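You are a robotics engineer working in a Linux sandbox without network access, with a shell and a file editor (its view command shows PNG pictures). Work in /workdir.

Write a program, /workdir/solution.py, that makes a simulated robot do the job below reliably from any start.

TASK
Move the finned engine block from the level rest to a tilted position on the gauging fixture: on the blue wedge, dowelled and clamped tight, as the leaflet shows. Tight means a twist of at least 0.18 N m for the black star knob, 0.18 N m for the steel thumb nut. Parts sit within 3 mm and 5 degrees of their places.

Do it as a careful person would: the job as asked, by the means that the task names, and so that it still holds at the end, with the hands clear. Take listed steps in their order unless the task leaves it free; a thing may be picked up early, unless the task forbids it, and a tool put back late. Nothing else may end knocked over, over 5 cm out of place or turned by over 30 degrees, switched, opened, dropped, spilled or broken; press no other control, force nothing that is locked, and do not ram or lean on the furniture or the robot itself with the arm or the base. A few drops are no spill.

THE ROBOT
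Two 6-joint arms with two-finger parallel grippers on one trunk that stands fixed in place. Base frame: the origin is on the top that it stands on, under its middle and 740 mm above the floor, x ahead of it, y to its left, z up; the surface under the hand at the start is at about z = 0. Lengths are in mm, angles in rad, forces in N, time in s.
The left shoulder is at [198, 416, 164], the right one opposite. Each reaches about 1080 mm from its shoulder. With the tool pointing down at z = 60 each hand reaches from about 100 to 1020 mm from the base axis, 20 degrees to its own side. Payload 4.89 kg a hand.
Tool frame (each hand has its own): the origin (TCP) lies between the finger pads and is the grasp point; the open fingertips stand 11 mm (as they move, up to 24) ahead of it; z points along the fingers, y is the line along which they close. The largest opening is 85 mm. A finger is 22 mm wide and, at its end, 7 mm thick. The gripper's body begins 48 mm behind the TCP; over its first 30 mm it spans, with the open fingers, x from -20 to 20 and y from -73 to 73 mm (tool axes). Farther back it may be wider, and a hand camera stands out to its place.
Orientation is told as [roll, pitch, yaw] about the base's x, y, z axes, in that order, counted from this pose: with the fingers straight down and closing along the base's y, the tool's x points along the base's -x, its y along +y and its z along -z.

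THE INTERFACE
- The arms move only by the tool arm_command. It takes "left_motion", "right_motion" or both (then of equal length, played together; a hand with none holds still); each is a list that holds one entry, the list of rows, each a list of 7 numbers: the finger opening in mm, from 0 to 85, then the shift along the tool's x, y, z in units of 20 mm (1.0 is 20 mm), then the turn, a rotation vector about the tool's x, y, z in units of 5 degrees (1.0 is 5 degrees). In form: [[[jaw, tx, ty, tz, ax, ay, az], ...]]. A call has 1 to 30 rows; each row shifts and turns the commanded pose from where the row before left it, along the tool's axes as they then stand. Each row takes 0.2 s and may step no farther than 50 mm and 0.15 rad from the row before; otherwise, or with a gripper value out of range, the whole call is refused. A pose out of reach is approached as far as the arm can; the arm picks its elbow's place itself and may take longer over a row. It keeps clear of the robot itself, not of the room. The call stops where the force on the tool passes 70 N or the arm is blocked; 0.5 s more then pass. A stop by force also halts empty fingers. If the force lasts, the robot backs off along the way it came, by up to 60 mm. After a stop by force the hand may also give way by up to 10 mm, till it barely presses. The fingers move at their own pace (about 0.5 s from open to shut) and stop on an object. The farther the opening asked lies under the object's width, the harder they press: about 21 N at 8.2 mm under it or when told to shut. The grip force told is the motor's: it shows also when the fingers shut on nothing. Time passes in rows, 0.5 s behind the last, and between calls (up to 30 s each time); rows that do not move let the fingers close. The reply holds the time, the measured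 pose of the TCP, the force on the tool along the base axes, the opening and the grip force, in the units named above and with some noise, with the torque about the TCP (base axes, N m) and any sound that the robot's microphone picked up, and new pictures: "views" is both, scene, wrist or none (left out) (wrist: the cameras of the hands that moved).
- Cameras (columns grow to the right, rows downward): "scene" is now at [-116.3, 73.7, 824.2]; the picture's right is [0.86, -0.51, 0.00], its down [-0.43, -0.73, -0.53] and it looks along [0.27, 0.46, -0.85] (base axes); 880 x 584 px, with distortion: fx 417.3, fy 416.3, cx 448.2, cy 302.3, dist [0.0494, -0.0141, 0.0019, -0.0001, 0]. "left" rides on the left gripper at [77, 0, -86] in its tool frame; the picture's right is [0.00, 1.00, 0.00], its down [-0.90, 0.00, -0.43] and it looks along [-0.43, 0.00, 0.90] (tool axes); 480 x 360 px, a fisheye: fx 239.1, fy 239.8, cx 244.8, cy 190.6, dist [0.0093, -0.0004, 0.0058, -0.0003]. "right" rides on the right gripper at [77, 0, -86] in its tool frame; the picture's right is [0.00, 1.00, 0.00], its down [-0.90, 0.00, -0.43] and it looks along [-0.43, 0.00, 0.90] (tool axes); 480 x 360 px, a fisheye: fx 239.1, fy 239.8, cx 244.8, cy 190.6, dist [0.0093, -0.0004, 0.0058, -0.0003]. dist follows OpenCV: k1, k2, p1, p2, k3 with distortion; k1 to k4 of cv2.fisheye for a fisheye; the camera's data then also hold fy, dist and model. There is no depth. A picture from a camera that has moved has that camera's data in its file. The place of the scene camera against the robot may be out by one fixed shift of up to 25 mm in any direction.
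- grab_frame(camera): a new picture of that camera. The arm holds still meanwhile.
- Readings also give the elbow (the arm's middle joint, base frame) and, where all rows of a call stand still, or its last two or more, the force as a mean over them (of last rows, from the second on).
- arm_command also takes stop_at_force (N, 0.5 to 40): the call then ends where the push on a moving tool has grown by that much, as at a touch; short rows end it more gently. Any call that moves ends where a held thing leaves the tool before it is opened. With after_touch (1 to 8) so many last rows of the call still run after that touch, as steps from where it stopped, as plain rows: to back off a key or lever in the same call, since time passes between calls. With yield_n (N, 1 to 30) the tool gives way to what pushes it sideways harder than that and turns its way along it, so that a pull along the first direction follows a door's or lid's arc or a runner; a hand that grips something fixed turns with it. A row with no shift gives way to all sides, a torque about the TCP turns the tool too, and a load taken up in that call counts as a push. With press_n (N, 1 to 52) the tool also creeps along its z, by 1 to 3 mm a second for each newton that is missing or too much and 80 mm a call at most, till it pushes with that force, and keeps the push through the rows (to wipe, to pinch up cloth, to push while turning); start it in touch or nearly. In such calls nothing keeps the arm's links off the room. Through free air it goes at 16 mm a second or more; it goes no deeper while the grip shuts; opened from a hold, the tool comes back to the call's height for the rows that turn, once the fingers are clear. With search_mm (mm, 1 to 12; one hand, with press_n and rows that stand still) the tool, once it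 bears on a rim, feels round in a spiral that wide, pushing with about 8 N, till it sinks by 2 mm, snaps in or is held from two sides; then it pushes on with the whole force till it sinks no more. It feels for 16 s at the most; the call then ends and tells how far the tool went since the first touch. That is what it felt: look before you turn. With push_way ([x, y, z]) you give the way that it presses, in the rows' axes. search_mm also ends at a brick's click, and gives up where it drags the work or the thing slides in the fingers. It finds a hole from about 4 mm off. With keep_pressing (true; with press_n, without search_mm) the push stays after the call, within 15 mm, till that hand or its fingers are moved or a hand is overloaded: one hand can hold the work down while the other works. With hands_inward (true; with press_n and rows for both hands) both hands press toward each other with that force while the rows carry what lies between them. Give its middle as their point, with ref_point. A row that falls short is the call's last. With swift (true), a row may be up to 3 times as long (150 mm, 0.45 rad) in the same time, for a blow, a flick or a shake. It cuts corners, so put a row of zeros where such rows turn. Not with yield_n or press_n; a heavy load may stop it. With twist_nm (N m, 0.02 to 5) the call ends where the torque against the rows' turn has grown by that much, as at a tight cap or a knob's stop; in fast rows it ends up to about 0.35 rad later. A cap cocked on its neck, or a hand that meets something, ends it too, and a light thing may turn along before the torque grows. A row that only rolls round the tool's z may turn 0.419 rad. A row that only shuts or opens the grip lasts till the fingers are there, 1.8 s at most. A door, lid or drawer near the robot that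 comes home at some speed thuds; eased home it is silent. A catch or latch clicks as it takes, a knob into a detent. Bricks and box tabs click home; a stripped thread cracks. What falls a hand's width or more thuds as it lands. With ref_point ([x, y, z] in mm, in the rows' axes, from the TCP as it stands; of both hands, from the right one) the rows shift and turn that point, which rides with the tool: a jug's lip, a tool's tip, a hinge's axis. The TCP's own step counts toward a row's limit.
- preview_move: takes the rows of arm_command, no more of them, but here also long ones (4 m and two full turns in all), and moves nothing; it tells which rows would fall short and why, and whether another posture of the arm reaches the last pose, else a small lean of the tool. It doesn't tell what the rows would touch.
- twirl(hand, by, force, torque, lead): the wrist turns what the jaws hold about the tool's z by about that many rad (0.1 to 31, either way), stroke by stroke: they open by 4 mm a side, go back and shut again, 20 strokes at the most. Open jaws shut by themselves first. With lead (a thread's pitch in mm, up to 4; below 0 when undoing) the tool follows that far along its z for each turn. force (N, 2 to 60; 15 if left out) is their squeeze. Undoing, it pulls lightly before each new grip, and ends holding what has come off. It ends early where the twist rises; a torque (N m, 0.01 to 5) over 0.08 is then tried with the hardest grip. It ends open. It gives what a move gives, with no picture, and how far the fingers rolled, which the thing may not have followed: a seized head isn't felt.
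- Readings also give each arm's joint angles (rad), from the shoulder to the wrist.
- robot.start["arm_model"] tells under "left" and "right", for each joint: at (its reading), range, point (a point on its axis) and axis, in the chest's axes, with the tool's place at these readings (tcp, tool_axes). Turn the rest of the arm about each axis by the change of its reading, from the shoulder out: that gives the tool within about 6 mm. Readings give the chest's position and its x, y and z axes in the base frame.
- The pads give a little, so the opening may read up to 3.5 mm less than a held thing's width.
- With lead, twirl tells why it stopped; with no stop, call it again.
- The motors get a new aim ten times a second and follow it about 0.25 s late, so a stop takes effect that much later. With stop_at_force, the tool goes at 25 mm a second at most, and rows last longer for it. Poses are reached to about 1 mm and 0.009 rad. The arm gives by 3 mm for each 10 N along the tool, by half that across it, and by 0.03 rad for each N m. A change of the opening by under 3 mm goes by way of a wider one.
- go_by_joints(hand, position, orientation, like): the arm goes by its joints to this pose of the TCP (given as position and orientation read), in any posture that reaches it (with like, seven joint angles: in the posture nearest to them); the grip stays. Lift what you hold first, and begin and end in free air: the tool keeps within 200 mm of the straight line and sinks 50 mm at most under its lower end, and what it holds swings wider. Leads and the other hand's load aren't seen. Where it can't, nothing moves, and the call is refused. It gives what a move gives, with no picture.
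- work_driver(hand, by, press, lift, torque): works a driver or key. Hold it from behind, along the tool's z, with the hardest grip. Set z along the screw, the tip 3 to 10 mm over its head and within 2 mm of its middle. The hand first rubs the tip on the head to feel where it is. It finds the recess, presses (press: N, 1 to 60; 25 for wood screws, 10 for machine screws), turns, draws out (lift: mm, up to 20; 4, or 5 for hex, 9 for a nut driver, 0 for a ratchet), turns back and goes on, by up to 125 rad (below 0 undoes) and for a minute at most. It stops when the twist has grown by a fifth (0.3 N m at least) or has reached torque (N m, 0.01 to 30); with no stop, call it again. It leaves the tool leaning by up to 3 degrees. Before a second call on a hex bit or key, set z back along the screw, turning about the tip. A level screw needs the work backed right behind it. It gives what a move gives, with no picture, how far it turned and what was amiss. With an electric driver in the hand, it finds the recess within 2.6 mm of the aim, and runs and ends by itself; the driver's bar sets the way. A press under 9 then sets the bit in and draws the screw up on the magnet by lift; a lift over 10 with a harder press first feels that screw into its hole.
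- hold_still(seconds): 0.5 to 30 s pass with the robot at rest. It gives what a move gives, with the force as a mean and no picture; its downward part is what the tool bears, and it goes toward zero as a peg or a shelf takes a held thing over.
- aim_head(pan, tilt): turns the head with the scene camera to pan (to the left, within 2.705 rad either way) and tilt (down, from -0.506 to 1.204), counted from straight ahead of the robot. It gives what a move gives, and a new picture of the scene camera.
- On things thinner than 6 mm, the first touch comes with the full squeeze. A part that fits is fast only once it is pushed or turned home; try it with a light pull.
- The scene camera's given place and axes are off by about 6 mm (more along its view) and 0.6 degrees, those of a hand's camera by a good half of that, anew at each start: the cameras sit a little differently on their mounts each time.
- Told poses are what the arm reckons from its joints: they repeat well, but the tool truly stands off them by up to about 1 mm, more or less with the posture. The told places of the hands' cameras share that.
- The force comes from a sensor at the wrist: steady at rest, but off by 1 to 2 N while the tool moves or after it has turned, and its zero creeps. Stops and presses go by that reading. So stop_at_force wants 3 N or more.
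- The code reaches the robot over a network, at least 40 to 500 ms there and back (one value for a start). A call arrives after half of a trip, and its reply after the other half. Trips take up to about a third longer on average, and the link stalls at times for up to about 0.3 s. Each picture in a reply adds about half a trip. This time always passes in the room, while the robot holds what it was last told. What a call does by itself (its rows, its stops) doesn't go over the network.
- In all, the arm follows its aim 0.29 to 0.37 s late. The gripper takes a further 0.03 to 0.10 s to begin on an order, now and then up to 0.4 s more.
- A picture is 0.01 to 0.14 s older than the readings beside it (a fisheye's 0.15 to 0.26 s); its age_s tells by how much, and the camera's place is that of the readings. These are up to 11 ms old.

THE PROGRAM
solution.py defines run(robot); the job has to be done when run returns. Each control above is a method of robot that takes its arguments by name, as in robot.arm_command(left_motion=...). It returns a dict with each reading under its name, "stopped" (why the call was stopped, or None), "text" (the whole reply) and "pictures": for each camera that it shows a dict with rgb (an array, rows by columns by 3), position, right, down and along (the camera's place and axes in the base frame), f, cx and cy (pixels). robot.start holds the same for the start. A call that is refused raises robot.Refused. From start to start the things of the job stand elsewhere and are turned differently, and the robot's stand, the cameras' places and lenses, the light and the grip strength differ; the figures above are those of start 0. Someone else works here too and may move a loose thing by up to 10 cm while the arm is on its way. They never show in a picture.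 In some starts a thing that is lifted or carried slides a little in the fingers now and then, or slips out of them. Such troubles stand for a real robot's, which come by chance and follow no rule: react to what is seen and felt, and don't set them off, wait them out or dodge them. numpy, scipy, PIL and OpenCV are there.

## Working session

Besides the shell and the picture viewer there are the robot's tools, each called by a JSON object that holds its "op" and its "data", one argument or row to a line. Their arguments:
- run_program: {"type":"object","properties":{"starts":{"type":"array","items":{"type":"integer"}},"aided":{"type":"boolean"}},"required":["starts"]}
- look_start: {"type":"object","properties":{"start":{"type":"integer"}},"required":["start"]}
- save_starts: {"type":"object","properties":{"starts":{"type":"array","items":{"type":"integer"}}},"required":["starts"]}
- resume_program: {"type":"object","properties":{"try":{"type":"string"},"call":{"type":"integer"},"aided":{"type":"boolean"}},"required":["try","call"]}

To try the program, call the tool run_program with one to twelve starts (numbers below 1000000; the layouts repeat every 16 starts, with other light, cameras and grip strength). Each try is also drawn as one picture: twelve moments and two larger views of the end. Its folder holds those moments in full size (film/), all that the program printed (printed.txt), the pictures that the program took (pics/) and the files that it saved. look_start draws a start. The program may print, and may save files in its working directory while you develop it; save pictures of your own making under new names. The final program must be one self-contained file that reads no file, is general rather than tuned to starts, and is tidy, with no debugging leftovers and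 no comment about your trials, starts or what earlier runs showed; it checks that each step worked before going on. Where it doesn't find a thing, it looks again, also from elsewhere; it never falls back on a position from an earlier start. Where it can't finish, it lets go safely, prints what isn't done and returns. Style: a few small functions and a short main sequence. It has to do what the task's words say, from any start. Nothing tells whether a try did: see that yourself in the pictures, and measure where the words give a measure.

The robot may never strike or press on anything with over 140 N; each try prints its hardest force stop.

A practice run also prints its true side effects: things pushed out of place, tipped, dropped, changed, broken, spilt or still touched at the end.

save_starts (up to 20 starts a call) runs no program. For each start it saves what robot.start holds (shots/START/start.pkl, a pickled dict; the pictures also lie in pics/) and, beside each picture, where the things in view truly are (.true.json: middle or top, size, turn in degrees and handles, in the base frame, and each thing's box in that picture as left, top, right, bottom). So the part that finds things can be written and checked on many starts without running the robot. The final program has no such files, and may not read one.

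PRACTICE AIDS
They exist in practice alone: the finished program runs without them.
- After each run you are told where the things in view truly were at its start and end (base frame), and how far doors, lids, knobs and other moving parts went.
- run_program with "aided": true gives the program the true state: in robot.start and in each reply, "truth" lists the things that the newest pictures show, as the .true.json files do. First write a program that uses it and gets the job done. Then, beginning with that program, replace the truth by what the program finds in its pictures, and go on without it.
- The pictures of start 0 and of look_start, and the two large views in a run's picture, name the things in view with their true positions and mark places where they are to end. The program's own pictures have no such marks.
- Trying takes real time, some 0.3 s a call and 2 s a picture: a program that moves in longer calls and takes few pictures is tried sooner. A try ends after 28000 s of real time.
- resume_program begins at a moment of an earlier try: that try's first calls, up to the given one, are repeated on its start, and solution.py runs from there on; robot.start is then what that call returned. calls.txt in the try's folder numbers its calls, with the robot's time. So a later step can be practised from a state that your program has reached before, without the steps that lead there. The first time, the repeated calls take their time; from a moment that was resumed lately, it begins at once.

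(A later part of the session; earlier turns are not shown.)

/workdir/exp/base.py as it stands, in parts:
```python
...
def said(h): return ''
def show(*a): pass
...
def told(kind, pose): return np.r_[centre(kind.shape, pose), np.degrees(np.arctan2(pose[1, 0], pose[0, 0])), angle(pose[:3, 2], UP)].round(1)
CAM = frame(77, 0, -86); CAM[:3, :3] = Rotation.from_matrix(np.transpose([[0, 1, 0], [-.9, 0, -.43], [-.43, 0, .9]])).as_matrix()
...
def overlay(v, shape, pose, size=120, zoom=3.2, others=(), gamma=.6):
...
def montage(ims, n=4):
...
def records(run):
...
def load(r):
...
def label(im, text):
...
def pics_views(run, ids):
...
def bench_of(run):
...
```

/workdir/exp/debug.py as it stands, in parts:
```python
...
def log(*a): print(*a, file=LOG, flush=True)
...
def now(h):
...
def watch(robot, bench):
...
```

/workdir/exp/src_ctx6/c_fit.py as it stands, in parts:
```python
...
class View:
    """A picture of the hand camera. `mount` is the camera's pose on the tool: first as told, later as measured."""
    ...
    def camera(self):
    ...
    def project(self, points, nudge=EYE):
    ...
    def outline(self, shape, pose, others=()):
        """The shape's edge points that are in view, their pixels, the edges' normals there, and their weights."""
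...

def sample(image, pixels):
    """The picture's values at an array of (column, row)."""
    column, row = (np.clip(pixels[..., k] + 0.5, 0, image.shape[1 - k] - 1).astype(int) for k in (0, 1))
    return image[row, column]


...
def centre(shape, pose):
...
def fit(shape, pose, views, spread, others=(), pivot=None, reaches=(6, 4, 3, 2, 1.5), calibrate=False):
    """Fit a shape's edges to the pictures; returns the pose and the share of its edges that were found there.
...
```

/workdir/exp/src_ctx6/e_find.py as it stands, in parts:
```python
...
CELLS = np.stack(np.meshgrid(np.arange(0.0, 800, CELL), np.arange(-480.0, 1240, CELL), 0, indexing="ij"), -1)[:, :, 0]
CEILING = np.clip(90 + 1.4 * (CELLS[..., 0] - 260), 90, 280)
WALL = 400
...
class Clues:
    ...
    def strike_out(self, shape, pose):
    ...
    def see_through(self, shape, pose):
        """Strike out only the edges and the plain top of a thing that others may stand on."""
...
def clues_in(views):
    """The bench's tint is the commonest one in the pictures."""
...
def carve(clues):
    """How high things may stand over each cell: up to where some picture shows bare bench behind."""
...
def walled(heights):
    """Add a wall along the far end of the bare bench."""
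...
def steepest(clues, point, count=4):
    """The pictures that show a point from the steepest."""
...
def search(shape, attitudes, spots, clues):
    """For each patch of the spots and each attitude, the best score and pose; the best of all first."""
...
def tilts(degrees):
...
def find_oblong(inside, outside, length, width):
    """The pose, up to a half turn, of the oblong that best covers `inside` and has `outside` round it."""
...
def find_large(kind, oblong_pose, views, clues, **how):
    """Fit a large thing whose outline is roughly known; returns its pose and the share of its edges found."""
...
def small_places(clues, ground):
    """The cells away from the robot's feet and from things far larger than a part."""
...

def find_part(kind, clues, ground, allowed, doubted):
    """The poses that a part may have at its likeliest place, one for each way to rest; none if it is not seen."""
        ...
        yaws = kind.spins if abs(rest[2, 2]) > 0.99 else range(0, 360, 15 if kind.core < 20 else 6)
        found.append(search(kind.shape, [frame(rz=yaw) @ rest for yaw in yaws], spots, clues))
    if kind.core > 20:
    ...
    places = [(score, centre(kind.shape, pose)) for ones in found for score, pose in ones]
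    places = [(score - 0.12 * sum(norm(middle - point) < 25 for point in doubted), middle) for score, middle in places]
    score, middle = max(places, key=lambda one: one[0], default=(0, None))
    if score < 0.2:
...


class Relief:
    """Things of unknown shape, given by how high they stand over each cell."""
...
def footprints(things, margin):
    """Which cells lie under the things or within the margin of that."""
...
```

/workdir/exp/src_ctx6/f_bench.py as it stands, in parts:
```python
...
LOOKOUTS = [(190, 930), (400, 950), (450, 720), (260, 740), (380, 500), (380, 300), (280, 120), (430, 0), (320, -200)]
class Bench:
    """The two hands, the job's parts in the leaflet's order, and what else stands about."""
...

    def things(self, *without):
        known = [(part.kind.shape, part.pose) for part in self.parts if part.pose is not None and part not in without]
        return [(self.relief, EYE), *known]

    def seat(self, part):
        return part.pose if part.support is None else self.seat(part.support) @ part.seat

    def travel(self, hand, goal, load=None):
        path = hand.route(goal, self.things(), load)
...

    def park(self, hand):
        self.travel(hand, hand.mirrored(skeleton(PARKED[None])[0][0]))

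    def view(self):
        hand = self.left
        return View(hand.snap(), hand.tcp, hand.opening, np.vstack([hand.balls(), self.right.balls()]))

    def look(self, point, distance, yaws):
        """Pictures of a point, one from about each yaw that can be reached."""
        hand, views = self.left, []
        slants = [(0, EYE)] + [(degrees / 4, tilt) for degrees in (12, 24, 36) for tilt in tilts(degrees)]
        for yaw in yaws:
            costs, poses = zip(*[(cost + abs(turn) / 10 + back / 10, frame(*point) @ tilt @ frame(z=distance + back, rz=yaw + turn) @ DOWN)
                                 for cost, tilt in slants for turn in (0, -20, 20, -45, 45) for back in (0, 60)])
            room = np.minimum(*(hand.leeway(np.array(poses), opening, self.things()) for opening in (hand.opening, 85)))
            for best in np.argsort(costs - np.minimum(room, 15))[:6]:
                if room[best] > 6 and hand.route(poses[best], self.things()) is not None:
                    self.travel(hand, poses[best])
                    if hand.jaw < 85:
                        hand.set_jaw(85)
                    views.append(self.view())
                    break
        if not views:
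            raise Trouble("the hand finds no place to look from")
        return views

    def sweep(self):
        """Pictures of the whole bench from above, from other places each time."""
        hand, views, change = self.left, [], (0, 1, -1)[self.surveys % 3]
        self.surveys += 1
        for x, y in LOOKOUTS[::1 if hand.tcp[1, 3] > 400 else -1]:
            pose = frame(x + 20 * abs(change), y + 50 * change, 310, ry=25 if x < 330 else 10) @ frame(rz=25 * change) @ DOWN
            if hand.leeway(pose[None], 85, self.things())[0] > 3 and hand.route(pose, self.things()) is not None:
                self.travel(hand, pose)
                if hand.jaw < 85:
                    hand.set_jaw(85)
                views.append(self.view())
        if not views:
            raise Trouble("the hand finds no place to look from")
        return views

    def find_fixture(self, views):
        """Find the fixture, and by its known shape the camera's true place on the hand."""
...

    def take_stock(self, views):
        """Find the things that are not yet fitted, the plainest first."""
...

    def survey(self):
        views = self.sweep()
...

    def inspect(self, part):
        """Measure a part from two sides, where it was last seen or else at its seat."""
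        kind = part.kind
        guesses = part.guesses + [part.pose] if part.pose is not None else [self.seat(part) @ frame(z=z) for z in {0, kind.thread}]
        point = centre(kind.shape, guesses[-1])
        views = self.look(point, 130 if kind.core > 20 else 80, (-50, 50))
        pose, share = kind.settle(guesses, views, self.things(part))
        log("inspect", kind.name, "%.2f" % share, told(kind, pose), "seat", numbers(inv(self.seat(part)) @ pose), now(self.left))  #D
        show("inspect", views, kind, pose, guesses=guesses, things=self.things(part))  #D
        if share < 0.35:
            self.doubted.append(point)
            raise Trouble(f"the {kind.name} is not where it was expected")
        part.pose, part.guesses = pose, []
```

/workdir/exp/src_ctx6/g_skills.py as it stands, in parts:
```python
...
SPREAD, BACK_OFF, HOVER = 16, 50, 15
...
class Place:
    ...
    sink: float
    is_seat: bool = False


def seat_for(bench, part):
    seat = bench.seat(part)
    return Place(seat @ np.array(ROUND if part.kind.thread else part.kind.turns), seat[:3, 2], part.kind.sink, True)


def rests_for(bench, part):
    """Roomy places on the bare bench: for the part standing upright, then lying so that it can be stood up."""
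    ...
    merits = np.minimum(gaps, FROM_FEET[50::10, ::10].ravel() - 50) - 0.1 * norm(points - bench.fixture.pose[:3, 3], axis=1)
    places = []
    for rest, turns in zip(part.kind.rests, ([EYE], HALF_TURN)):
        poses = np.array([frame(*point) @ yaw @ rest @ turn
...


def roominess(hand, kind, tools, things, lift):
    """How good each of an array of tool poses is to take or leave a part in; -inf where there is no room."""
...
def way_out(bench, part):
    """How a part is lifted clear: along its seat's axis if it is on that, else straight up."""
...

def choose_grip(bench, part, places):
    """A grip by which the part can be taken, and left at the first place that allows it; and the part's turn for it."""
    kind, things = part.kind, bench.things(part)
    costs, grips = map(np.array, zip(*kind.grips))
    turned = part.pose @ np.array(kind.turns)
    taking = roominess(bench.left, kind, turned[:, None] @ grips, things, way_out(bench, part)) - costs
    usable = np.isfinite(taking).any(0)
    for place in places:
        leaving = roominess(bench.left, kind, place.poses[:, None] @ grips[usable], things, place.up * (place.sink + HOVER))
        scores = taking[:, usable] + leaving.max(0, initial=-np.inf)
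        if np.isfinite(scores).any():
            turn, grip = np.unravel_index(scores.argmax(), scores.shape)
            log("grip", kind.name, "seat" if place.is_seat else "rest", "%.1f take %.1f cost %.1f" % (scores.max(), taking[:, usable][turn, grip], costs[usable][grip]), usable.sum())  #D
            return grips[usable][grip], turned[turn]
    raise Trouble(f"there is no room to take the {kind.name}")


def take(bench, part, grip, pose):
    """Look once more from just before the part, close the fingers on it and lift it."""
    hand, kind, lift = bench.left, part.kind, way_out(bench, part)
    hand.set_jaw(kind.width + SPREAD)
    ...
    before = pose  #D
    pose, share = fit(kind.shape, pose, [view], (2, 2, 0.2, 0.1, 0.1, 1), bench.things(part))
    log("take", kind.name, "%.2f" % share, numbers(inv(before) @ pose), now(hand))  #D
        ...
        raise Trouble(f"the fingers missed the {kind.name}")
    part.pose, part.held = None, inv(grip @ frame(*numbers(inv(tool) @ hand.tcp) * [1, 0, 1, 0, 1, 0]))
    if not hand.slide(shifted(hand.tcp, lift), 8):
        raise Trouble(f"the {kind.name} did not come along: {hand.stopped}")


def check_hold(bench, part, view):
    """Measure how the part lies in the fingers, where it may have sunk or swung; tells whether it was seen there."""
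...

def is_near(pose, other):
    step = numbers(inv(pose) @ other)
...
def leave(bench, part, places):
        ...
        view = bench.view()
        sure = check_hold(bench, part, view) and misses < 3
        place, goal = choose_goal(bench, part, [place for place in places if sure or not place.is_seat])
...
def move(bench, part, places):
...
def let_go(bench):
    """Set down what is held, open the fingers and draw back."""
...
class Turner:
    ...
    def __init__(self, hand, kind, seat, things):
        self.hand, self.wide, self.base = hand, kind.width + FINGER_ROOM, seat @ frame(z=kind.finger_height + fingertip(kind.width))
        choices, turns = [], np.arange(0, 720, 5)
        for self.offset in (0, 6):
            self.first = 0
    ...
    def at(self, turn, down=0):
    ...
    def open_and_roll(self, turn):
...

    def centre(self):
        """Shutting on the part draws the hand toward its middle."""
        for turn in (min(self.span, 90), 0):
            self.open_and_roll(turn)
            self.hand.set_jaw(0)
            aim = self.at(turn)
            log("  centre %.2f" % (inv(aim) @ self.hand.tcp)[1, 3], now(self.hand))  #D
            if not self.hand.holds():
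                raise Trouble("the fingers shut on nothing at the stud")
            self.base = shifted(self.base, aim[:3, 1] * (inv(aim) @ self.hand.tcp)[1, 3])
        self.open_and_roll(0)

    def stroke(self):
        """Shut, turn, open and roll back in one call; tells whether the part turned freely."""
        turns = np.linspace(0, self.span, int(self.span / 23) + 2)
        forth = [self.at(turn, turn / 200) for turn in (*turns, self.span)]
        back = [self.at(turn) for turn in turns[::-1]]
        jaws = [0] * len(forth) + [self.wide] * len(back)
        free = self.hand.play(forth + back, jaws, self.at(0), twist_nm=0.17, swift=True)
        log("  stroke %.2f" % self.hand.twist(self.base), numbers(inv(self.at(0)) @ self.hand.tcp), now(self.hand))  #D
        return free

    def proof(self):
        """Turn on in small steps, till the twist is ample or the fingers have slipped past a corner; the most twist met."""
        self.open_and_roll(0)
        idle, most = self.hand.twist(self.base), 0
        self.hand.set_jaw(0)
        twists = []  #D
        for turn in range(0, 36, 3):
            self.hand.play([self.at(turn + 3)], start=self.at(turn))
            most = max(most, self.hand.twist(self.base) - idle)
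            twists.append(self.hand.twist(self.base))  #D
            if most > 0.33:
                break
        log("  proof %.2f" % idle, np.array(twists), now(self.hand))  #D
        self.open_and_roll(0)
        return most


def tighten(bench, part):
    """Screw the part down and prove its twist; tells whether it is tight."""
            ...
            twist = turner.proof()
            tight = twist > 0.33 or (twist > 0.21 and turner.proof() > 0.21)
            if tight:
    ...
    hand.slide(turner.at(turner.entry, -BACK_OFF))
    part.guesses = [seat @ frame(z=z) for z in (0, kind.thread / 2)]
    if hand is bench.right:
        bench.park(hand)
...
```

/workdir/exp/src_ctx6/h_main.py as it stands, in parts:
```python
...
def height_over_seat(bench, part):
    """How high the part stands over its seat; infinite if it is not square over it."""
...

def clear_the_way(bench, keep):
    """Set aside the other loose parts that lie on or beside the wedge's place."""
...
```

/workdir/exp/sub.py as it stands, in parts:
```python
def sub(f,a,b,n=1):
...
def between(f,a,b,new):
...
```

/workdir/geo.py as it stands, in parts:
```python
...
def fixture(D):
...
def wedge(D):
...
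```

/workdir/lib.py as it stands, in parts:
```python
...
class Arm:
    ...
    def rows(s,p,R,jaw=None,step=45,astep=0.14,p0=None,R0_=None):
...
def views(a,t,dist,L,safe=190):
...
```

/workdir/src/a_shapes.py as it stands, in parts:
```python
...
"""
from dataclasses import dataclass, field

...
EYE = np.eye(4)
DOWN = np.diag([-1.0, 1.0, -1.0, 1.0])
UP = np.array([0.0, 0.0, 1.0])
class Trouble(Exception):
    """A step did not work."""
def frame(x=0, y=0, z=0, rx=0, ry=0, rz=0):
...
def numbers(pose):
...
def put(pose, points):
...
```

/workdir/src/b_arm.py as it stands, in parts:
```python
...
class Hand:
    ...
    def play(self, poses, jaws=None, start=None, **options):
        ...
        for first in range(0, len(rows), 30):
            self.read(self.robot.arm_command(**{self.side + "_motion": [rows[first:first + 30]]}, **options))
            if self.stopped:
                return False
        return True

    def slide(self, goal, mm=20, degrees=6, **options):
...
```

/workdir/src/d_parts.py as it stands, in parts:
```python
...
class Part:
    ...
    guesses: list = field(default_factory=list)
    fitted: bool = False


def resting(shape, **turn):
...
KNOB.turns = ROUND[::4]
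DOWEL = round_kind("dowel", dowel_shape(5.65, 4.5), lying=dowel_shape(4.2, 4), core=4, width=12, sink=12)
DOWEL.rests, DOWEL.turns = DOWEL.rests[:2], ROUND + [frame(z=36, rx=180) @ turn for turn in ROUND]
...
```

View /workdir/pics/m.png

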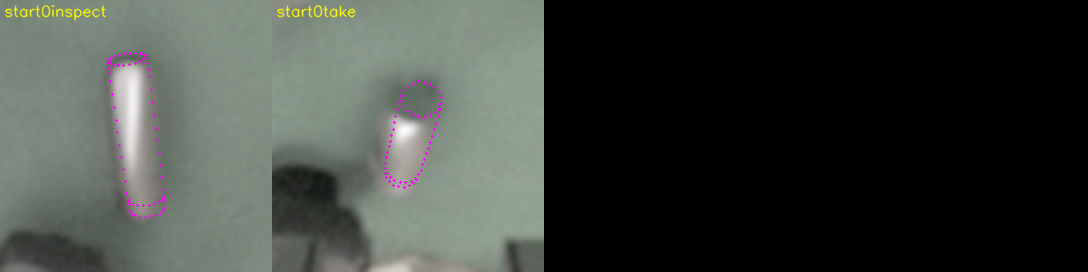

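```bash
cd /workdir && cat > /tmp/d.py <<'E'
exec(open('exp/base.py').read())
J=json.load(open('runs/031_start26/views.json'))
print([v['tag'] for v in J])
for v in J:
    for t in v['truth']:
        if 'steel dowel' in t['name'] and t['centre'][2]<10: T=t
print(T)
B=bench_of('036_start10') if 0 else None
V=pics_views('036_start10',range(1,14)); View.mount=records('036_start10')[0]['mount']; View.mount=View.mount if norm(View.mount[:3,3])>50 else CAM@View.mount
p=frame(379.5,548.5,6,rz=0)@frame(ry=90)@frame(z=-18)
ims=[]
for v in V:
    px=v.project(np.array([[379.5,548.5,6]]))
    if sample(v.free,px)[0]: ims.append(label(overlay(v,Shape() if 0 else dowel_shape(.01,.01),p,60,4.5,gamma=.8),'%d %d'%(norm(v.camera()[:3,3]-[379.5,548.5,6]),angle(v.camera()[:3,3]-[379.5,548.5,6],UP))))
for i in (21,22):
    r=records('036_start0')[i]; W,k,th=load(r)
    for v in W: ims.append(overlay(v,dowel_shape(.01,.01),r['pose'],90,3,gamma=.8))
print(len(ims)); montage(ims[:12])
E
python3 /tmp/d.py | head -20
```

```text
['survey', 'survey', 'survey', 'survey', 'survey', 'survey', 'survey', 'survey', 'survey', 'fixture', 'fixture', 'fixture', 'fixture', 'fixture', 'fixture', 'block', 'block', 'steel dowel', 'steel dowel', 'steel thumb nut', 'brass clamp disc', 'black star knob', 'end']
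{'name': 'steel dowel', 'centre': [379.0, 550.0, 6.0], 'size': [12.0, 12.0, 36.0], 'yaw': 102.0, 'tilt': 90, 'foot_top_z': [-1.0, 13.0]}
13
```

View /workdir/pics/m.png

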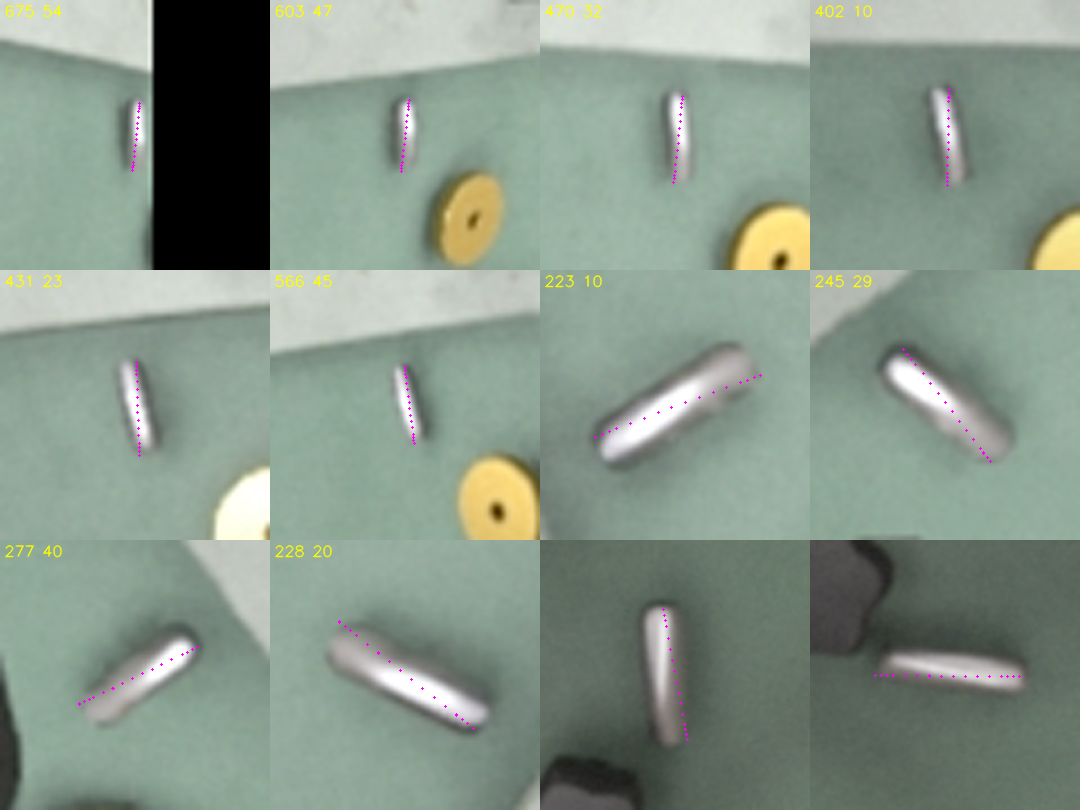

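```bash
cd /workdir && cat > /tmp/d.py <<'E'
exec(open('exp/base.py').read())
V=pics_views('036_start10',range(1,14)); m=records('036_start10')[0]['mount']; m=m if norm(m[:3,3])>50 else CAM@m
r=records('036_start0')[21]; W,k,th=load(r); m0=View.mount; W2=load(records('036_start0')[22])[0]
def band(rad,a,b,tip=None):
    s=Shape(); s.drum(rad,a,b,rims="ss"); return s
def cap(rad,a,b,tip):
    s=Shape(); s.drum(rad,a+2,b-2,rims="rr"); s.solid(ring(rad,b-2),ring(tip,b),rims="-r"); s.solid(ring(tip,a),ring(rad,a+2),rims="r-"); return s
def soft(rad,a,b):
    s=Shape(); s.drum(rad,a,b,rims="rr"); return s
rng=np.random.default_rng(0)
for name,sh in dict(full=DOWEL.shape,thin=DOWEL.lying,soft=soft(4.2,1.5,34.5),soft3=soft(3.8,2,34),cap=cap(4.2,1,35,2.5),cap4=cap(4.0,1,35,2.)).items():
    out=[]
    for views,mm,c,yaw in ((V[9:11],m,(379.5,548.5),12),(V[11:],m,(379.5,548.5),12),(V[3:7],m,(379.5,548.5),12),(W,m0,(403,695.4),-49),(W2,m0,(403,695.4),-49)):
        View.mount=mm; R=[]
        for i in range(8):
            g=frame(*(c+rng.normal(0,1.5,2)),5.65,rz=yaw+rng.normal(0,7))@frame(ry=90)@frame(z=-18)
            p,s=fit(sh,g,views,(4,4,.7,.1,.1,8)); R.append([*centre(sh,p)[:2]-c,np.degrees(np.arctan2(p[1,2],p[0,2]))-yaw,s])
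        R=np.array(R); out.append('%.2f d%.1f a%.0f'%(R[:,3].mean(),norm(R[:,:2],axis=1).mean(),abs(R[:,2]).mean()))
    print('%6s'%name,' | '.join(out))
E
python3 /tmp/d.py | head -20
```

```text
  full 0.48 d0.9 a5 | 0.59 d1.6 a3 | 0.68 d1.9 a5 | 0.32 d1.7 a8 | 0.44 d1.3 a2
  thin 0.51 d0.5 a6 | 0.55 d0.8 a6 | 0.57 d1.0 a4 | 0.47 d0.1 a5 | 0.41 d3.1 a5
  soft 0.50 d0.9 a5 | 0.60 d1.6 a7 | 0.58 d0.5 a4 | 0.47 d1.2 a5 | 0.50 d2.5 a2
 soft3 0.50 d0.5 a2 | 0.62 d1.3 a5 | 0.74 d0.9 a2 | 0.51 d0.1 a4 | 0.44 d3.6 a5
   cap 0.52 d1.0 a2 | 0.59 d0.4 a1 | 0.59 d0.6 a6 | 0.43 d0.8 a6 | 0.50 d3.1 a2
  cap4 0.54 d0.3 a1 | 0.66 d0.4 a1 | 0.66 d0.8 a3 | 0.46 d0.7 a5 | 0.50 d3.2 a2
```

```bash
cd /workdir && python3 - <<'E'
exec(open('exp/sub.py').read())
sub('src/d_parts.py','dowel_shape(4.2, 4)','dowel_shape(4, 1.2)')
f='src/e_find.py'
sub(f,"found.append(search(kind.shape, [frame(rz=yaw) @ rest for yaw in yaws], spots, clues))","found.append(search(kind.looks(rest), [frame(rz=yaw) @ rest for yaw in yaws], spots, clues))")
sub(f,"def find_part(kind, clues, ground, allowed, doubted):","def find_part(kind, clues, ground, allowed, unlikely):")
sub(f,"""    places = [(score - 0.12 * sum(norm(middle - point) < 25 for point in doubted), middle) for score, middle in places]
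    score, middle = max(places,""","""    score, middle = max([(score - unlikely(middle), middle) for score, middle in places],""")

f='src/c_fit.py'
sub(f,'''

def sample(''','''
    def without(self, things):
        """A copy in which the edges of these things are blotted out."""
        view, view.free = copy(self), self.free.copy()
        for thing in things:
            for pixel in self.outline(*thing)[1].round().astype(int):
                cv2.circle(view.free, pixel, 2, 0, -1)
        return view


def sample(''')
sub(f,"        view, view.free = copy(self), self.free.copy()\n","        view = copy(self)\n        view.free = self.free.copy()\n")
sub('src/a_shapes.py',"from dataclasses","from copy import copy\nfrom dataclasses")
sub('src/d_parts.py',"    fitted: bool = False\n","    fitted: bool = False\n    tight: bool = False\n")

f='src/f_bench.py'
between(f,'    def things(','    def seat(','''    def things(self, *without):
        """The (shape, pose) of all that stands about, the unknown things first."""
        standing = [part for part in self.parts if part.pose is not None and part.held is None and part not in without]
        return [(self.relief, EYE), *((part.kind.shape, part.pose) for part in standing)]

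''')
between(f,'    def travel(','    def park(','''    def in_reach(self, part, point):
        """Whether the arm can swing round to a point once the parts that go on before this one are on."""
        things = [(other.kind.shape, self.seat(other)) for other in self.job[:self.job.index(part)]]
        return self.left.housing_gap(frame(*point + 60 * UP)[None] @ DOWN, things)[0] > 4

    def best_way(self, poses, scores, load=None):
        """The index of the best of the poses to which the left hand finds a way; None if there is none."""
        for best in np.argsort(-scores)[:12]:
            if np.isfinite(scores[best]) and self.left.route(poses[best], self.things(), load) is not None:
                return best

    def travel(self, hand, goal, load=None):
        """Go there in short legs, as the hand drifts over long ones."""
        path = hand.route(goal, self.things(), load)
        log("  travel", hand.side, None if path is None else len(path), numbers(goal @ DOWN))  #D
        if path is None:
            raise Trouble(f"the {hand.side} hand finds no free way")
        for leg in np.split(path, range(len(path) - 5, 1, -12)[::-1]):
            if not hand.play([*leg, leg[-1]]) or norm((hand.tcp - leg[-1])[:3, 3]) > 10:
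                log("  astray", numbers(inv(leg[-1]) @ hand.tcp), hand.joints(), said(hand))  #D
                raise Trouble(f"the {hand.side} hand was stopped on its way: {hand.stopped}")

''')
between(f,'    def view(','    def find_fixture(','''    def view(self):
        hand = self.left
        return View(hand.snap(), hand.tcp, hand.opening, np.vstack([hand.balls(), self.right.balls()]))

    def views_from(self, choices):
        """One picture for each choice of (poses, costs), from the cheapest pose that has room."""
        hand, views = self.left, []
        for poses, costs in choices:
            room = np.minimum(*(hand.leeway(poses, opening, self.things()) for opening in (hand.opening, 85)))
            best = self.best_way(poses, np.where(room > 6, np.minimum(room, 15) - costs, -np.inf))
            if best is not None:
                self.travel(hand, poses[best])
                if hand.jaw < 85:
                    hand.set_jaw(85)
                views.append(self.view())
        if not views:
            raise Trouble("the hand finds no place to look from")
        return views

    def look(self, point, distance, yaws):
        """Pictures of a point, one from about each yaw."""
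        slants = [(0, EYE)] + [(degrees / 4, tilt) for degrees in (12, 24, 36, 48) for tilt in tilts(degrees)]
        ways = [(cost + abs(turn) / 10 + back / 10, frame(*point) @ tilt @ frame(z=distance + back, rz=turn))
                for cost, tilt in slants for turn in (0, -20, 20, -45, 45) for back in (0, 60)]
        costs, poses = map(np.array, zip(*ways))
        return self.views_from((poses @ frame(rz=yaw) @ DOWN, costs) for yaw in yaws)

    def sweep(self):
        """Pictures of the whole bench from above, from other places each time."""
        change = (0, 1, -1)[self.surveys % 3]
        self.surveys += 1
        lookouts = [frame(x + 20 * abs(change), y + 50 * change, 310, ry=25 if x < 330 else 10) @ frame(rz=25 * change) @ DOWN
                    for x, y in LOOKOUTS[::1 if self.left.tcp[1, 3] > 400 else -1]]
        shifts = np.array([frame(x) for x in (0, 60, 120, 180)])
        return self.views_from((shifts @ pose, shifts[:, 0, 3] / 10) for pose in lookouts)

''')
between(f,'    def take_stock(','    def survey(','''    def ground(self):
        """The cells, raised where they lie on the fixture or on the foot of the fitted wedge."""
        ground, floors = CELLS.copy(), [part for part in (self.fixture, self.job[0]) if part.fitted]
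        for level in (PLATE_TOP, PAD_TOP):
            for part in floors:
                points = put(inv(part.pose), CELLS.reshape(-1, 3) + (level - 2) * UP)
                ground[part.kind.shape.distance(points, 1).reshape(CEILING.shape) == 0, 2] = level
        return ground, floors

    def unlikely(self, point):
        """How much less likely a part is to be there: far off, or where one was looked for in vain."""
        far = max(0, norm(point - self.fixture.pose[:3, 3]) - 550) / 2000
        return far + 0.12 * sum(norm(point - other) < 25 for other in self.doubted)

    def recognise(self, part, clues, least):
        """If the pictures bear out a guess at the part's pose, note it and strike the part out of them."""
        near = [clue.view for clue in steepest(clues, part.guesses[0][:3, 3])] if part.guesses else []
        pose, share = part.kind.settle(part.guesses, near, self.things()) if near else (None, 0)
        log("  found" if least < .4 else "  still", part.kind.name, "%.2f" % share, len(part.guesses), told(part.kind, pose)) if near else 0  #D
        if share > least:
            part.pose = pose
            for clue in clues:
                clue.strike_out(part.kind.shape, pose)

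    def take_stock(self, views):
        """Find the things that are not yet fitted: where they were, else anywhere, the plainest first."""
        clues, (ground, floors) = clues_in(views), self.ground()
        heights = walled(carve(clues))
        tall = (heights > 60) & (norm(CELLS - self.fixture.pose[:3, 3], axis=2) < 480) & (heights < WALL)
        pose, share = find_large(LEAFLET, find_oblong(tall, heights == 0, 200, 426), views, clues)
        self.leaflet.pose = pose if share > 0.5 else None
        loose = sorted((part for part in self.parts if not part.fitted), key=lambda part: PLAINEST.index(part.kind))
        for part in loose:
            part.pose = None
        for clue in clues:
            for floor in floors:
                clue.see_through(floor.kind.shape, floor.pose)
            for thing in self.things(*floors)[1:]:
                clue.strike_out(*thing)
        allowed = small_places(clues, ground) & (heights < WALL)
        for part in loose:
            self.recognise(part, clues, 0.6)
        for part in loose:
            if part.pose is None:
                part.guesses = find_part(part.kind, clues, ground, allowed, self.unlikely)
                self.recognise(part, clues, 0.2)
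        heights[footprints(self.things()[1:], 32) & (heights < WALL)] = 0
        self.relief = Relief(cv2.morphologyEx(heights, cv2.MORPH_OPEN, np.ones((3, 3))))

''')
between(f,'    def inspect(',None,'''    def inspect(self, part):
        """Measure a part from two sides, where it was last seen or else at its seat."""
        kind = part.kind
        if part.pose is None:
            part.guesses = [self.seat(part) @ frame(z=z) for z in {0, kind.thread}]
        guesses, part.guesses = part.guesses, []
        also = [] if part.pose is None else [part.pose]
        point = centre(kind.shape, [*guesses, *also][-1])
        views = self.look(point, 130 if kind.core > 20 else 80, (-50, 50))
        pose, share = kind.settle(guesses or also, views, self.things(part), also)
        log("inspect", kind.name, "%.2f" % share, told(kind, pose), "seat", numbers(inv(self.seat(part)) @ pose), now(self.left))  #D
        show("inspect", views, kind, pose, guesses=guesses, things=self.things(part))  #D
        if share < 0.33:
            self.doubted.append(point)
            raise Trouble(f"the {kind.name} is not where it was expected")
        part.pose, part.guesses = pose, [pose]


''')
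E
```

```text
(no output)
```

```bash
cd /workdir && python3 - <<'E'
exec(open('exp/sub.py').read())
f='src/f_bench.py'
between(f,'    def in_reach(','    def best_way(','''    def on_seat(self, part):
        """The poses that a part may have if it has got onto its seat."""
        return [self.seat(part) @ frame(z=z) for z in {0, part.kind.thread}]

    def in_reach(self, part, points):
        """Which points the arm can swing round to once the parts that go on before this one are on."""
        things = [(other.kind.shape, self.seat(other)) for other in self.job[:self.job.index(part)]]
        return self.left.housing_gap(np.array([frame(*point + 60 * UP) @ DOWN for point in points]), things) > 4

''')
between(f,'    def inspect(',None,'''    def inspect(self, part):
        """Measure a part from two sides, where it was last seen or else at its seat."""
        kind, guesses, part.guesses = part.kind, part.guesses, self.on_seat(part)
        guesses, last = (part.guesses, self.seat(part)) if part.pose is None else (guesses, part.pose)
        views = self.look(centre(kind.shape, last), 130 if kind.core > 20 else 80, (-50, 50))
        pose, share = kind.settle(guesses, views, self.things(part), [last])
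        log("inspect", kind.name, "%.2f" % share, told(kind, pose), "seat", numbers(inv(self.seat(part)) @ pose), now(self.left))  #D
        show("inspect", views, kind, pose, guesses=guesses, things=self.things(part))  #D
        if share < 0.33:
            self.doubted.append(centre(kind.shape, last))
            raise Trouble(f"the {kind.name} is not where it was expected")
        part.pose, part.guesses = pose, [pose]


''')
f='src/g_skills.py'
sub(f,'''    is_seat: bool = False

''','''    is_seat: bool = False

    def allows(self, grips):
        """Only a part that is held from above can be measured well enough for its seat."""
        return (grips[..., 2, 2] < -0.78) | (not self.is_seat)

''')
sub(f,'''    places = []
    for rest, turns''','''    merits -= 1000 * ~bench.in_reach(part, points + (-25, 25, 0))
    places = []
    for rest, turns''')
between(f,'def choose_grip(','def take(','''def choose_grip(bench, part, places):
    """A grip by which the part can be taken, and left at the first place that allows it; and the part's turn for it."""
    hand, kind, things = bench.left, part.kind, bench.things(part)
    costs, grips = map(np.array, zip(*kind.grips))
    turned = part.pose @ np.array(kind.turns)
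    tools = turned[:, None] @ grips
    taking = roominess(hand, kind, tools, things, way_out(bench, part)) - costs
    for place in places:
        usable, leaving = np.isfinite(taking).any(0) & place.allows(grips), np.full(len(grips), -np.inf)
        scores = roominess(hand, kind, place.poses[:, None] @ grips[usable], things, place.up * (place.sink + HOVER))
        leaving[usable] = scores.max(0, initial=-np.inf)
        best = bench.best_way(tools.reshape(-1, 4, 4) @ frame(z=-BACK_OFF), (taking + leaving).ravel())
        if best is not None:
            turn, grip = divmod(best, len(grips))
            log("grip", kind.name, "seat" if place.is_seat else "rest", "take %.1f leave %.1f lean %.0f" % (taking[turn, grip], leaving[grip], angle(grips[grip][:3, 2], -UP)), usable.sum())  #D
            return grips[grip], turned[turn]
    raise Trouble(f"there is no room to take the {kind.name}")


''')
sub(f,"pose, share = fit(kind.shape, pose, [view], (2, 2, 0.2, 0.1, 0.1, 1), bench.things(part))","pose, share = fit(kind.looks(pose), pose, [view], (2, 2, 0.2, 0.1, 0.1, 1), bench.things(part))")
sub(f,'''    part.pose, part.held = None, inv(grip @ frame(*numbers(inv(tool) @ hand.tcp) * [1, 0, 1, 0, 1, 0]))
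''','''    part.held = inv(grip @ frame(*numbers(inv(tool) @ hand.tcp) * [1, 0, 1, 0, 1, 0]))
    part.guesses, part.fitted = bench.on_seat(part), False
''')
between(f,'def check_hold(','def is_near(','''def check_hold(bench, part, view, doubt):
    """Measure how the part lies in the fingers, where it may have sunk or swung; tells whether it was seen there."""
    hand, kind, things = bench.left, part.kind, bench.things()
    if not hand.holds():
        raise Trouble(f"the {kind.name} has slipped out of the fingers")
    x, _, z = -UP @ hand.tcp[:3, :3]
    pads = hand.tcp @ frame(z=fingertip(kind.width) - 11, ry=np.degrees(np.arctan2(x, z)))
    last, views = hand.tcp @ part.held, [view.without(things[1:])]
    results = [fit(kind.looks(last), last, views, (0.4, 0.3, 0.3, 0.3, 0.3, 2), things, pads, (3, 2, 1.5))]
    for sunk, swung in ((0, 0), (5, 0), (10, 0), (0, 12), (0, -12), (5, 12), (5, -12)):
        guess = pads @ frame(z=sunk, ry=swung) @ inv(pads) @ last
        pose, share = fit(kind.looks(last), guess, views, (0.6, 0.3, 3, 1, 5, 4), things, pads)
        results.append((pose, share - doubt - 0.03 * bool(sunk or swung)))
    pose, share = max(results, key=lambda one: one[1])
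    log("  hold", np.array([one[1] for one in results]), numbers(inv(pads) @ pose @ inv(hand.tcp @ part.held) @ pads), now(hand))  #D
    show("hold", [view], kind, pose, held=part.held, things=bench.things())  #D
    if share > 0.3:
        part.held = inv(hand.tcp) @ pose
    return share > 0.3


def choose_goal(bench, part, places):
    """The first place that the part can be left at as it is held, and a roomy pose there that needs little turning."""
    hand = bench.left
    for place in filter(lambda place: place.allows(part.held), places):
        tools, lift = place.poses @ inv(part.held), place.up * (place.sink + HOVER)
        scores = roominess(hand, part.kind, tools, bench.things(), lift)
        scores += [3 * is_near(hand.tcp, hover) for hover in shifted(tools, lift)]
        best = bench.best_way(shifted(tools, lift), scores, part.kind.shape.balls(part.held))
        if best is not None:
            return place, place.poses[best]
    raise Trouble(f"there is no room to leave the {part.kind.name}")


''')
sub(f,"sure = check_hold(bench, part, view) and misses < 3","sure = check_hold(bench, part, view, kind.doubt() / (1 + misses)) and misses < 2")
between(f,'    def centre(self):','def tighten(','''    def centre(self):
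        """Shutting on the part draws the hand toward its middle. The wrist feels some twist, `drag`, from rolling alone."""
        idle = []
        for turn in (self.span, min(self.span, 90), 0):
            self.open_and_roll(turn)
            idle.append(self.hand.twist(self.base))
            self.hand.set_jaw(0)
            aim = self.at(turn)
            log("  centre %.2f idle %.2f" % ((inv(aim) @ self.hand.tcp)[1, 3], idle[-1]), now(self.hand))  #D
            if not self.hand.holds():
                raise Trouble("the fingers shut on nothing at the stud")
            self.base = shifted(self.base, aim[:3, 1] * (inv(aim) @ self.hand.tcp)[1, 3])
        self.drag = max(idle) - idle[-1]
        self.open_and_roll(0)

    def stroke(self):
        """Shut, turn, open and roll back in one call; tells whether the part turned freely."""
        turns = np.linspace(0, self.span, int(self.span / 23) + 2)
        forth = [self.at(turn, turn / 200) for turn in (*turns, self.span)]
        back = [self.at(turn) for turn in turns[::-1]]
        jaws = [self.wide] + [0] * len(forth) + [self.wide] * len(back)
        start = shifted(self.at(0), (self.hand.tcp - self.at(0))[:3, 3])
        free = self.hand.play([self.at(0), *forth, *back], jaws, start, twist_nm=0.16 + self.drag, swift=True)
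        log("  stroke %.2f" % self.hand.twist(self.base), numbers(inv(self.at(0)) @ self.hand.tcp), now(self.hand))  #D
        return free

    def proof(self):
        """Turn on in small steps, till the twist is ample or the fingers have slipped past a corner; the most twist met."""
        self.open_and_roll(0)
        idle, most = self.hand.twist(self.base), -np.inf
        self.hand.set_jaw(0)
        twists = []  #D
        for turn in range(0, 36, 3):
            self.hand.play([self.at(turn + 3)], start=self.at(turn))
            most = max(most, self.hand.twist(self.base))
            twists.append(self.hand.twist(self.base))  #D
            if most > idle + 0.35:
                break
        self.hand.set_jaw(self.wide)
        log("  proof %.2f %.2f" % (idle, self.hand.twist(self.base)), np.array(twists), now(self.hand))  #D
        idle = max(idle, self.hand.twist(self.base))
        self.open_and_roll(0)
        return most - idle


''')
sub(f,"tight = twist > 0.33 or (twist > 0.21 and turner.proof() > 0.21)","tight = twist > 0.28 or (twist > 0.21 and turner.proof() > 0.21)")
sub(f,"    part.guesses = [seat @ frame(z=z) for z in (0, kind.thread / 2)]\n","    part.guesses = bench.on_seat(part)\n")
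sub(f,"        choices, turns = [], np.arange(0, 720, 5)\n","        self.drag, choices, turns = 0, [], np.arange(0, 720, 5)\n")
f='src/h_main.py'
between(f,'def clear_the_way(',None,'''def is_beside_wedge(bench, part):
    """Whether the part lies on or beside the wedge's place."""
    points = put(inv(bench.seat(bench.job[0])) @ part.pose, part.kind.shape.edges[:, :3])
    return WEDGE.shape.distance(points, 99).min() < 45


def in_the_way(bench, loose):
    """A part that has to be set aside first, if any.

    That is one at the wedge's place before its turn, or one that the arm could not swing round to in its turn,
    or else what already keeps the arm from it.
    """
    for part in (part for part in loose if part.pose is not None):
        if is_beside_wedge(bench, part):
            if part is not loose[0]:
                return part
        elif not bench.in_reach(part, [part.pose[:3, 3]])[0]:
            stack = [other for other in bench.job if other.fitted and other.kind in (BLOCK, DISC)]
            stack += [other for other in loose if stack and other.pose is not None and is_beside_wedge(bench, other)]
            return stack[-1] if stack else part


def install(bench, part):
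    """Look at a part, and do what it still needs: carry it toward its seat, or screw it down there."""
    bench.inspect(part)
    height, thread = height_over_seat(bench, part), part.kind.thread
    if height < 3 and (part.tight or not thread):
        part.fitted = True
        log("FITTED", part.kind.name, now(bench.left))  #D
    elif thread and height < thread + 3:
        part.tight = tighten(bench, part)
    else:
        move(bench, part, [seat_for(bench, part), *rests_for(bench, part)])


def get_ready(bench):
    """Fold the arms up, and look over the bench till all the parts are found."""
    for hand in (bench.right, bench.left):
        hand.fold()
    for _ in range(3):
        try:
            bench.survey()
            if all(part.pose is not None for part in bench.job):
                return
        except Trouble as trouble:
            print(f"Looking again, as {trouble}.")
    if bench.fixture.pose is None:
        raise Trouble("the fixture is not found")


def work(bench):
    """Fit the parts in the leaflet's order; after any trouble, let go and look over the bench anew."""
    troubles = 0
    for _ in range(70):
        loose = [part for part in bench.job if not part.fitted]
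        if not loose:
            return
        try:
            if troubles:
                let_go(bench)
                bench.survey()
            if part := in_the_way(bench, loose):
                bench.inspect(part)
                move(bench, part, rests_for(bench, part))
            else:
                install(bench, loose[0])
            troubles = 0
        except Trouble as trouble:
            log("TROUBLE", trouble, now(bench.left))  #D
            troubles += 1
            if troubles > 5:
                raise
            print(f"Looking again, as {trouble}.")
    raise Trouble("the parts would not go into their places")


def run(robot):
    bench = Bench(robot)
    watch(robot, bench)  #D
    try:
        get_ready(bench)
        work(bench)
        bench.park(bench.left)
        print("The block is set up on the blue wedge, dowelled and clamped tight.")
    except Trouble as trouble:
        print(f"Stopped, as {trouble}. Not done:", ", ".join(part.kind.name for part in bench.job if not part.fitted) or "parking")
        with suppress(Trouble):
            let_go(bench)
''')
sub('src/a_shapes.py',"from copy import copy\n","from contextlib import suppress\nfrom copy import copy\n")
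sub('src/b_arm.py','''            self.read(self.robot.arm_command(**{self.side + "_motion": [rows[first:first + 30]]}, **options))
''','''            try:
                self.read(self.robot.arm_command(**{self.side + "_motion": [rows[first:first + 30]]}, **options))
            except self.robot.Refused as refusal:
                raise Trouble(f"a move was refused: {refusal}") from None
''')
E
./build.sh; cat exp/plan_test.py | head -40
```

```text
1587 solution.py
import os,sys,json,glob,time
exec(''.join(open('/workdir/src/'+f).read() for f in sorted(os.listdir('/workdir/src')) if f.endswith('.py')))
np.set_printoptions(suppress=True,precision=1,linewidth=200)
exec(open('/workdir/exp/truth.py').read())
OUT=[]
def log(*a): OUT.append(' '.join(map(str,a)))
class Rb: pass
def fake(jl=PARKED,jr=PARKED):
    r=Rb();r.start={}
    for s,j,fl in(('left',jl,EYE),('right',jr,MIRROR)):
        T=fl@skeleton(np.array(j)[None])[0][0]@fl
        r.start[s+'_position']=T[:3,3];r.start[s+'_orientation']=Rotation.from_matrix(T[:3,:3]@DOWN[:3,:3]).as_euler('xyz');r.start[s+'_opening']=85;r.start[s+'_joint angles']=np.insert(j,2,0)
    return r
def scene(s):
    T=truth_of(s);B=Bench(fake());c=T['blue'][0][0];f=frame(c[0]+25,c[1]+373,rz=-90);B.fixture.pose=f
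    lf=T.get('leaflet',[(np.array([560,500,0]),-90,0)])[0];B.leaflet.pose=frame(*lf[0][:2],rz=lf[1]+90)
    B.parts[2].pose=f@frame(276,80);B.parts[3].pose=frame(*T['holder'][0][0][:2],rz=T['holder'][0][1]);B.job[0].pose=f@frame(276,-25)
    for p,t in zip(B.job[1:],(T['nut'][0],*T['dowel'],T['block'][0],T['disc'][0],T['knob'][0])):
        rest=p.kind.rests[t[2]>80];p.pose=frame(*t[0][:2],(t[0][2]-39 if p.kind is BLOCK and t[2]<80 else 0),rz=t[1])@rest
    B.relief=Relief(np.where(CELLS[...,0]>f[0,3]+400,WALL,0.));return B
if __name__=='__main__':
  for s in range(int(sys.argv[1]),16,2):
    B=scene(s);t0=time.time();o=[]
    def mv(p,places):
        try: g,pose=choose_grip(B,p,places)
        except Trouble as e: o.append('!!'+str(e));p.pose=B.seat(p);return True
        p.held=inv(g);p.pose=None;pl,goal=choose_goal(B,p,places);p.pose=goal;p.held=None
        w=OUT[-1].split();o.append('%s:%s %s/%s/c%s'%(p.kind.name.split()[-1],'' if pl.is_seat else 'REST(%d,%d)'%tuple(goal[:2,3]),w[-6],w[-4],w[-2]));return pl.is_seat
    for p in B.job:
        for q in B.job:
            if q is not p and not q.fitted and WEDGE.shape.distance(put(inv(B.seat(B.job[0]))@q.pose,q.kind.shape.edges[:,:3]),99).min()<45: mv(q,rests_for(B,q))
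        for k in range(4):
            if mv(p,[seat_for(B,p),*rests_for(B,p)]): break
        if p.kind.thread:
            for h in (B.left,B.right):
                t=Turner(h,p.kind,B.seat(p),B.things(p));o.append('[%s o%d f%d s%d e%d]'%(h.side[0],t.offset,t.first,t.span,t.entry))
                if t.span>=100: break
        p.fitted=True
    print(s,'%.0fs'%(time.time()-t0),' '.join(o),flush=True)
```

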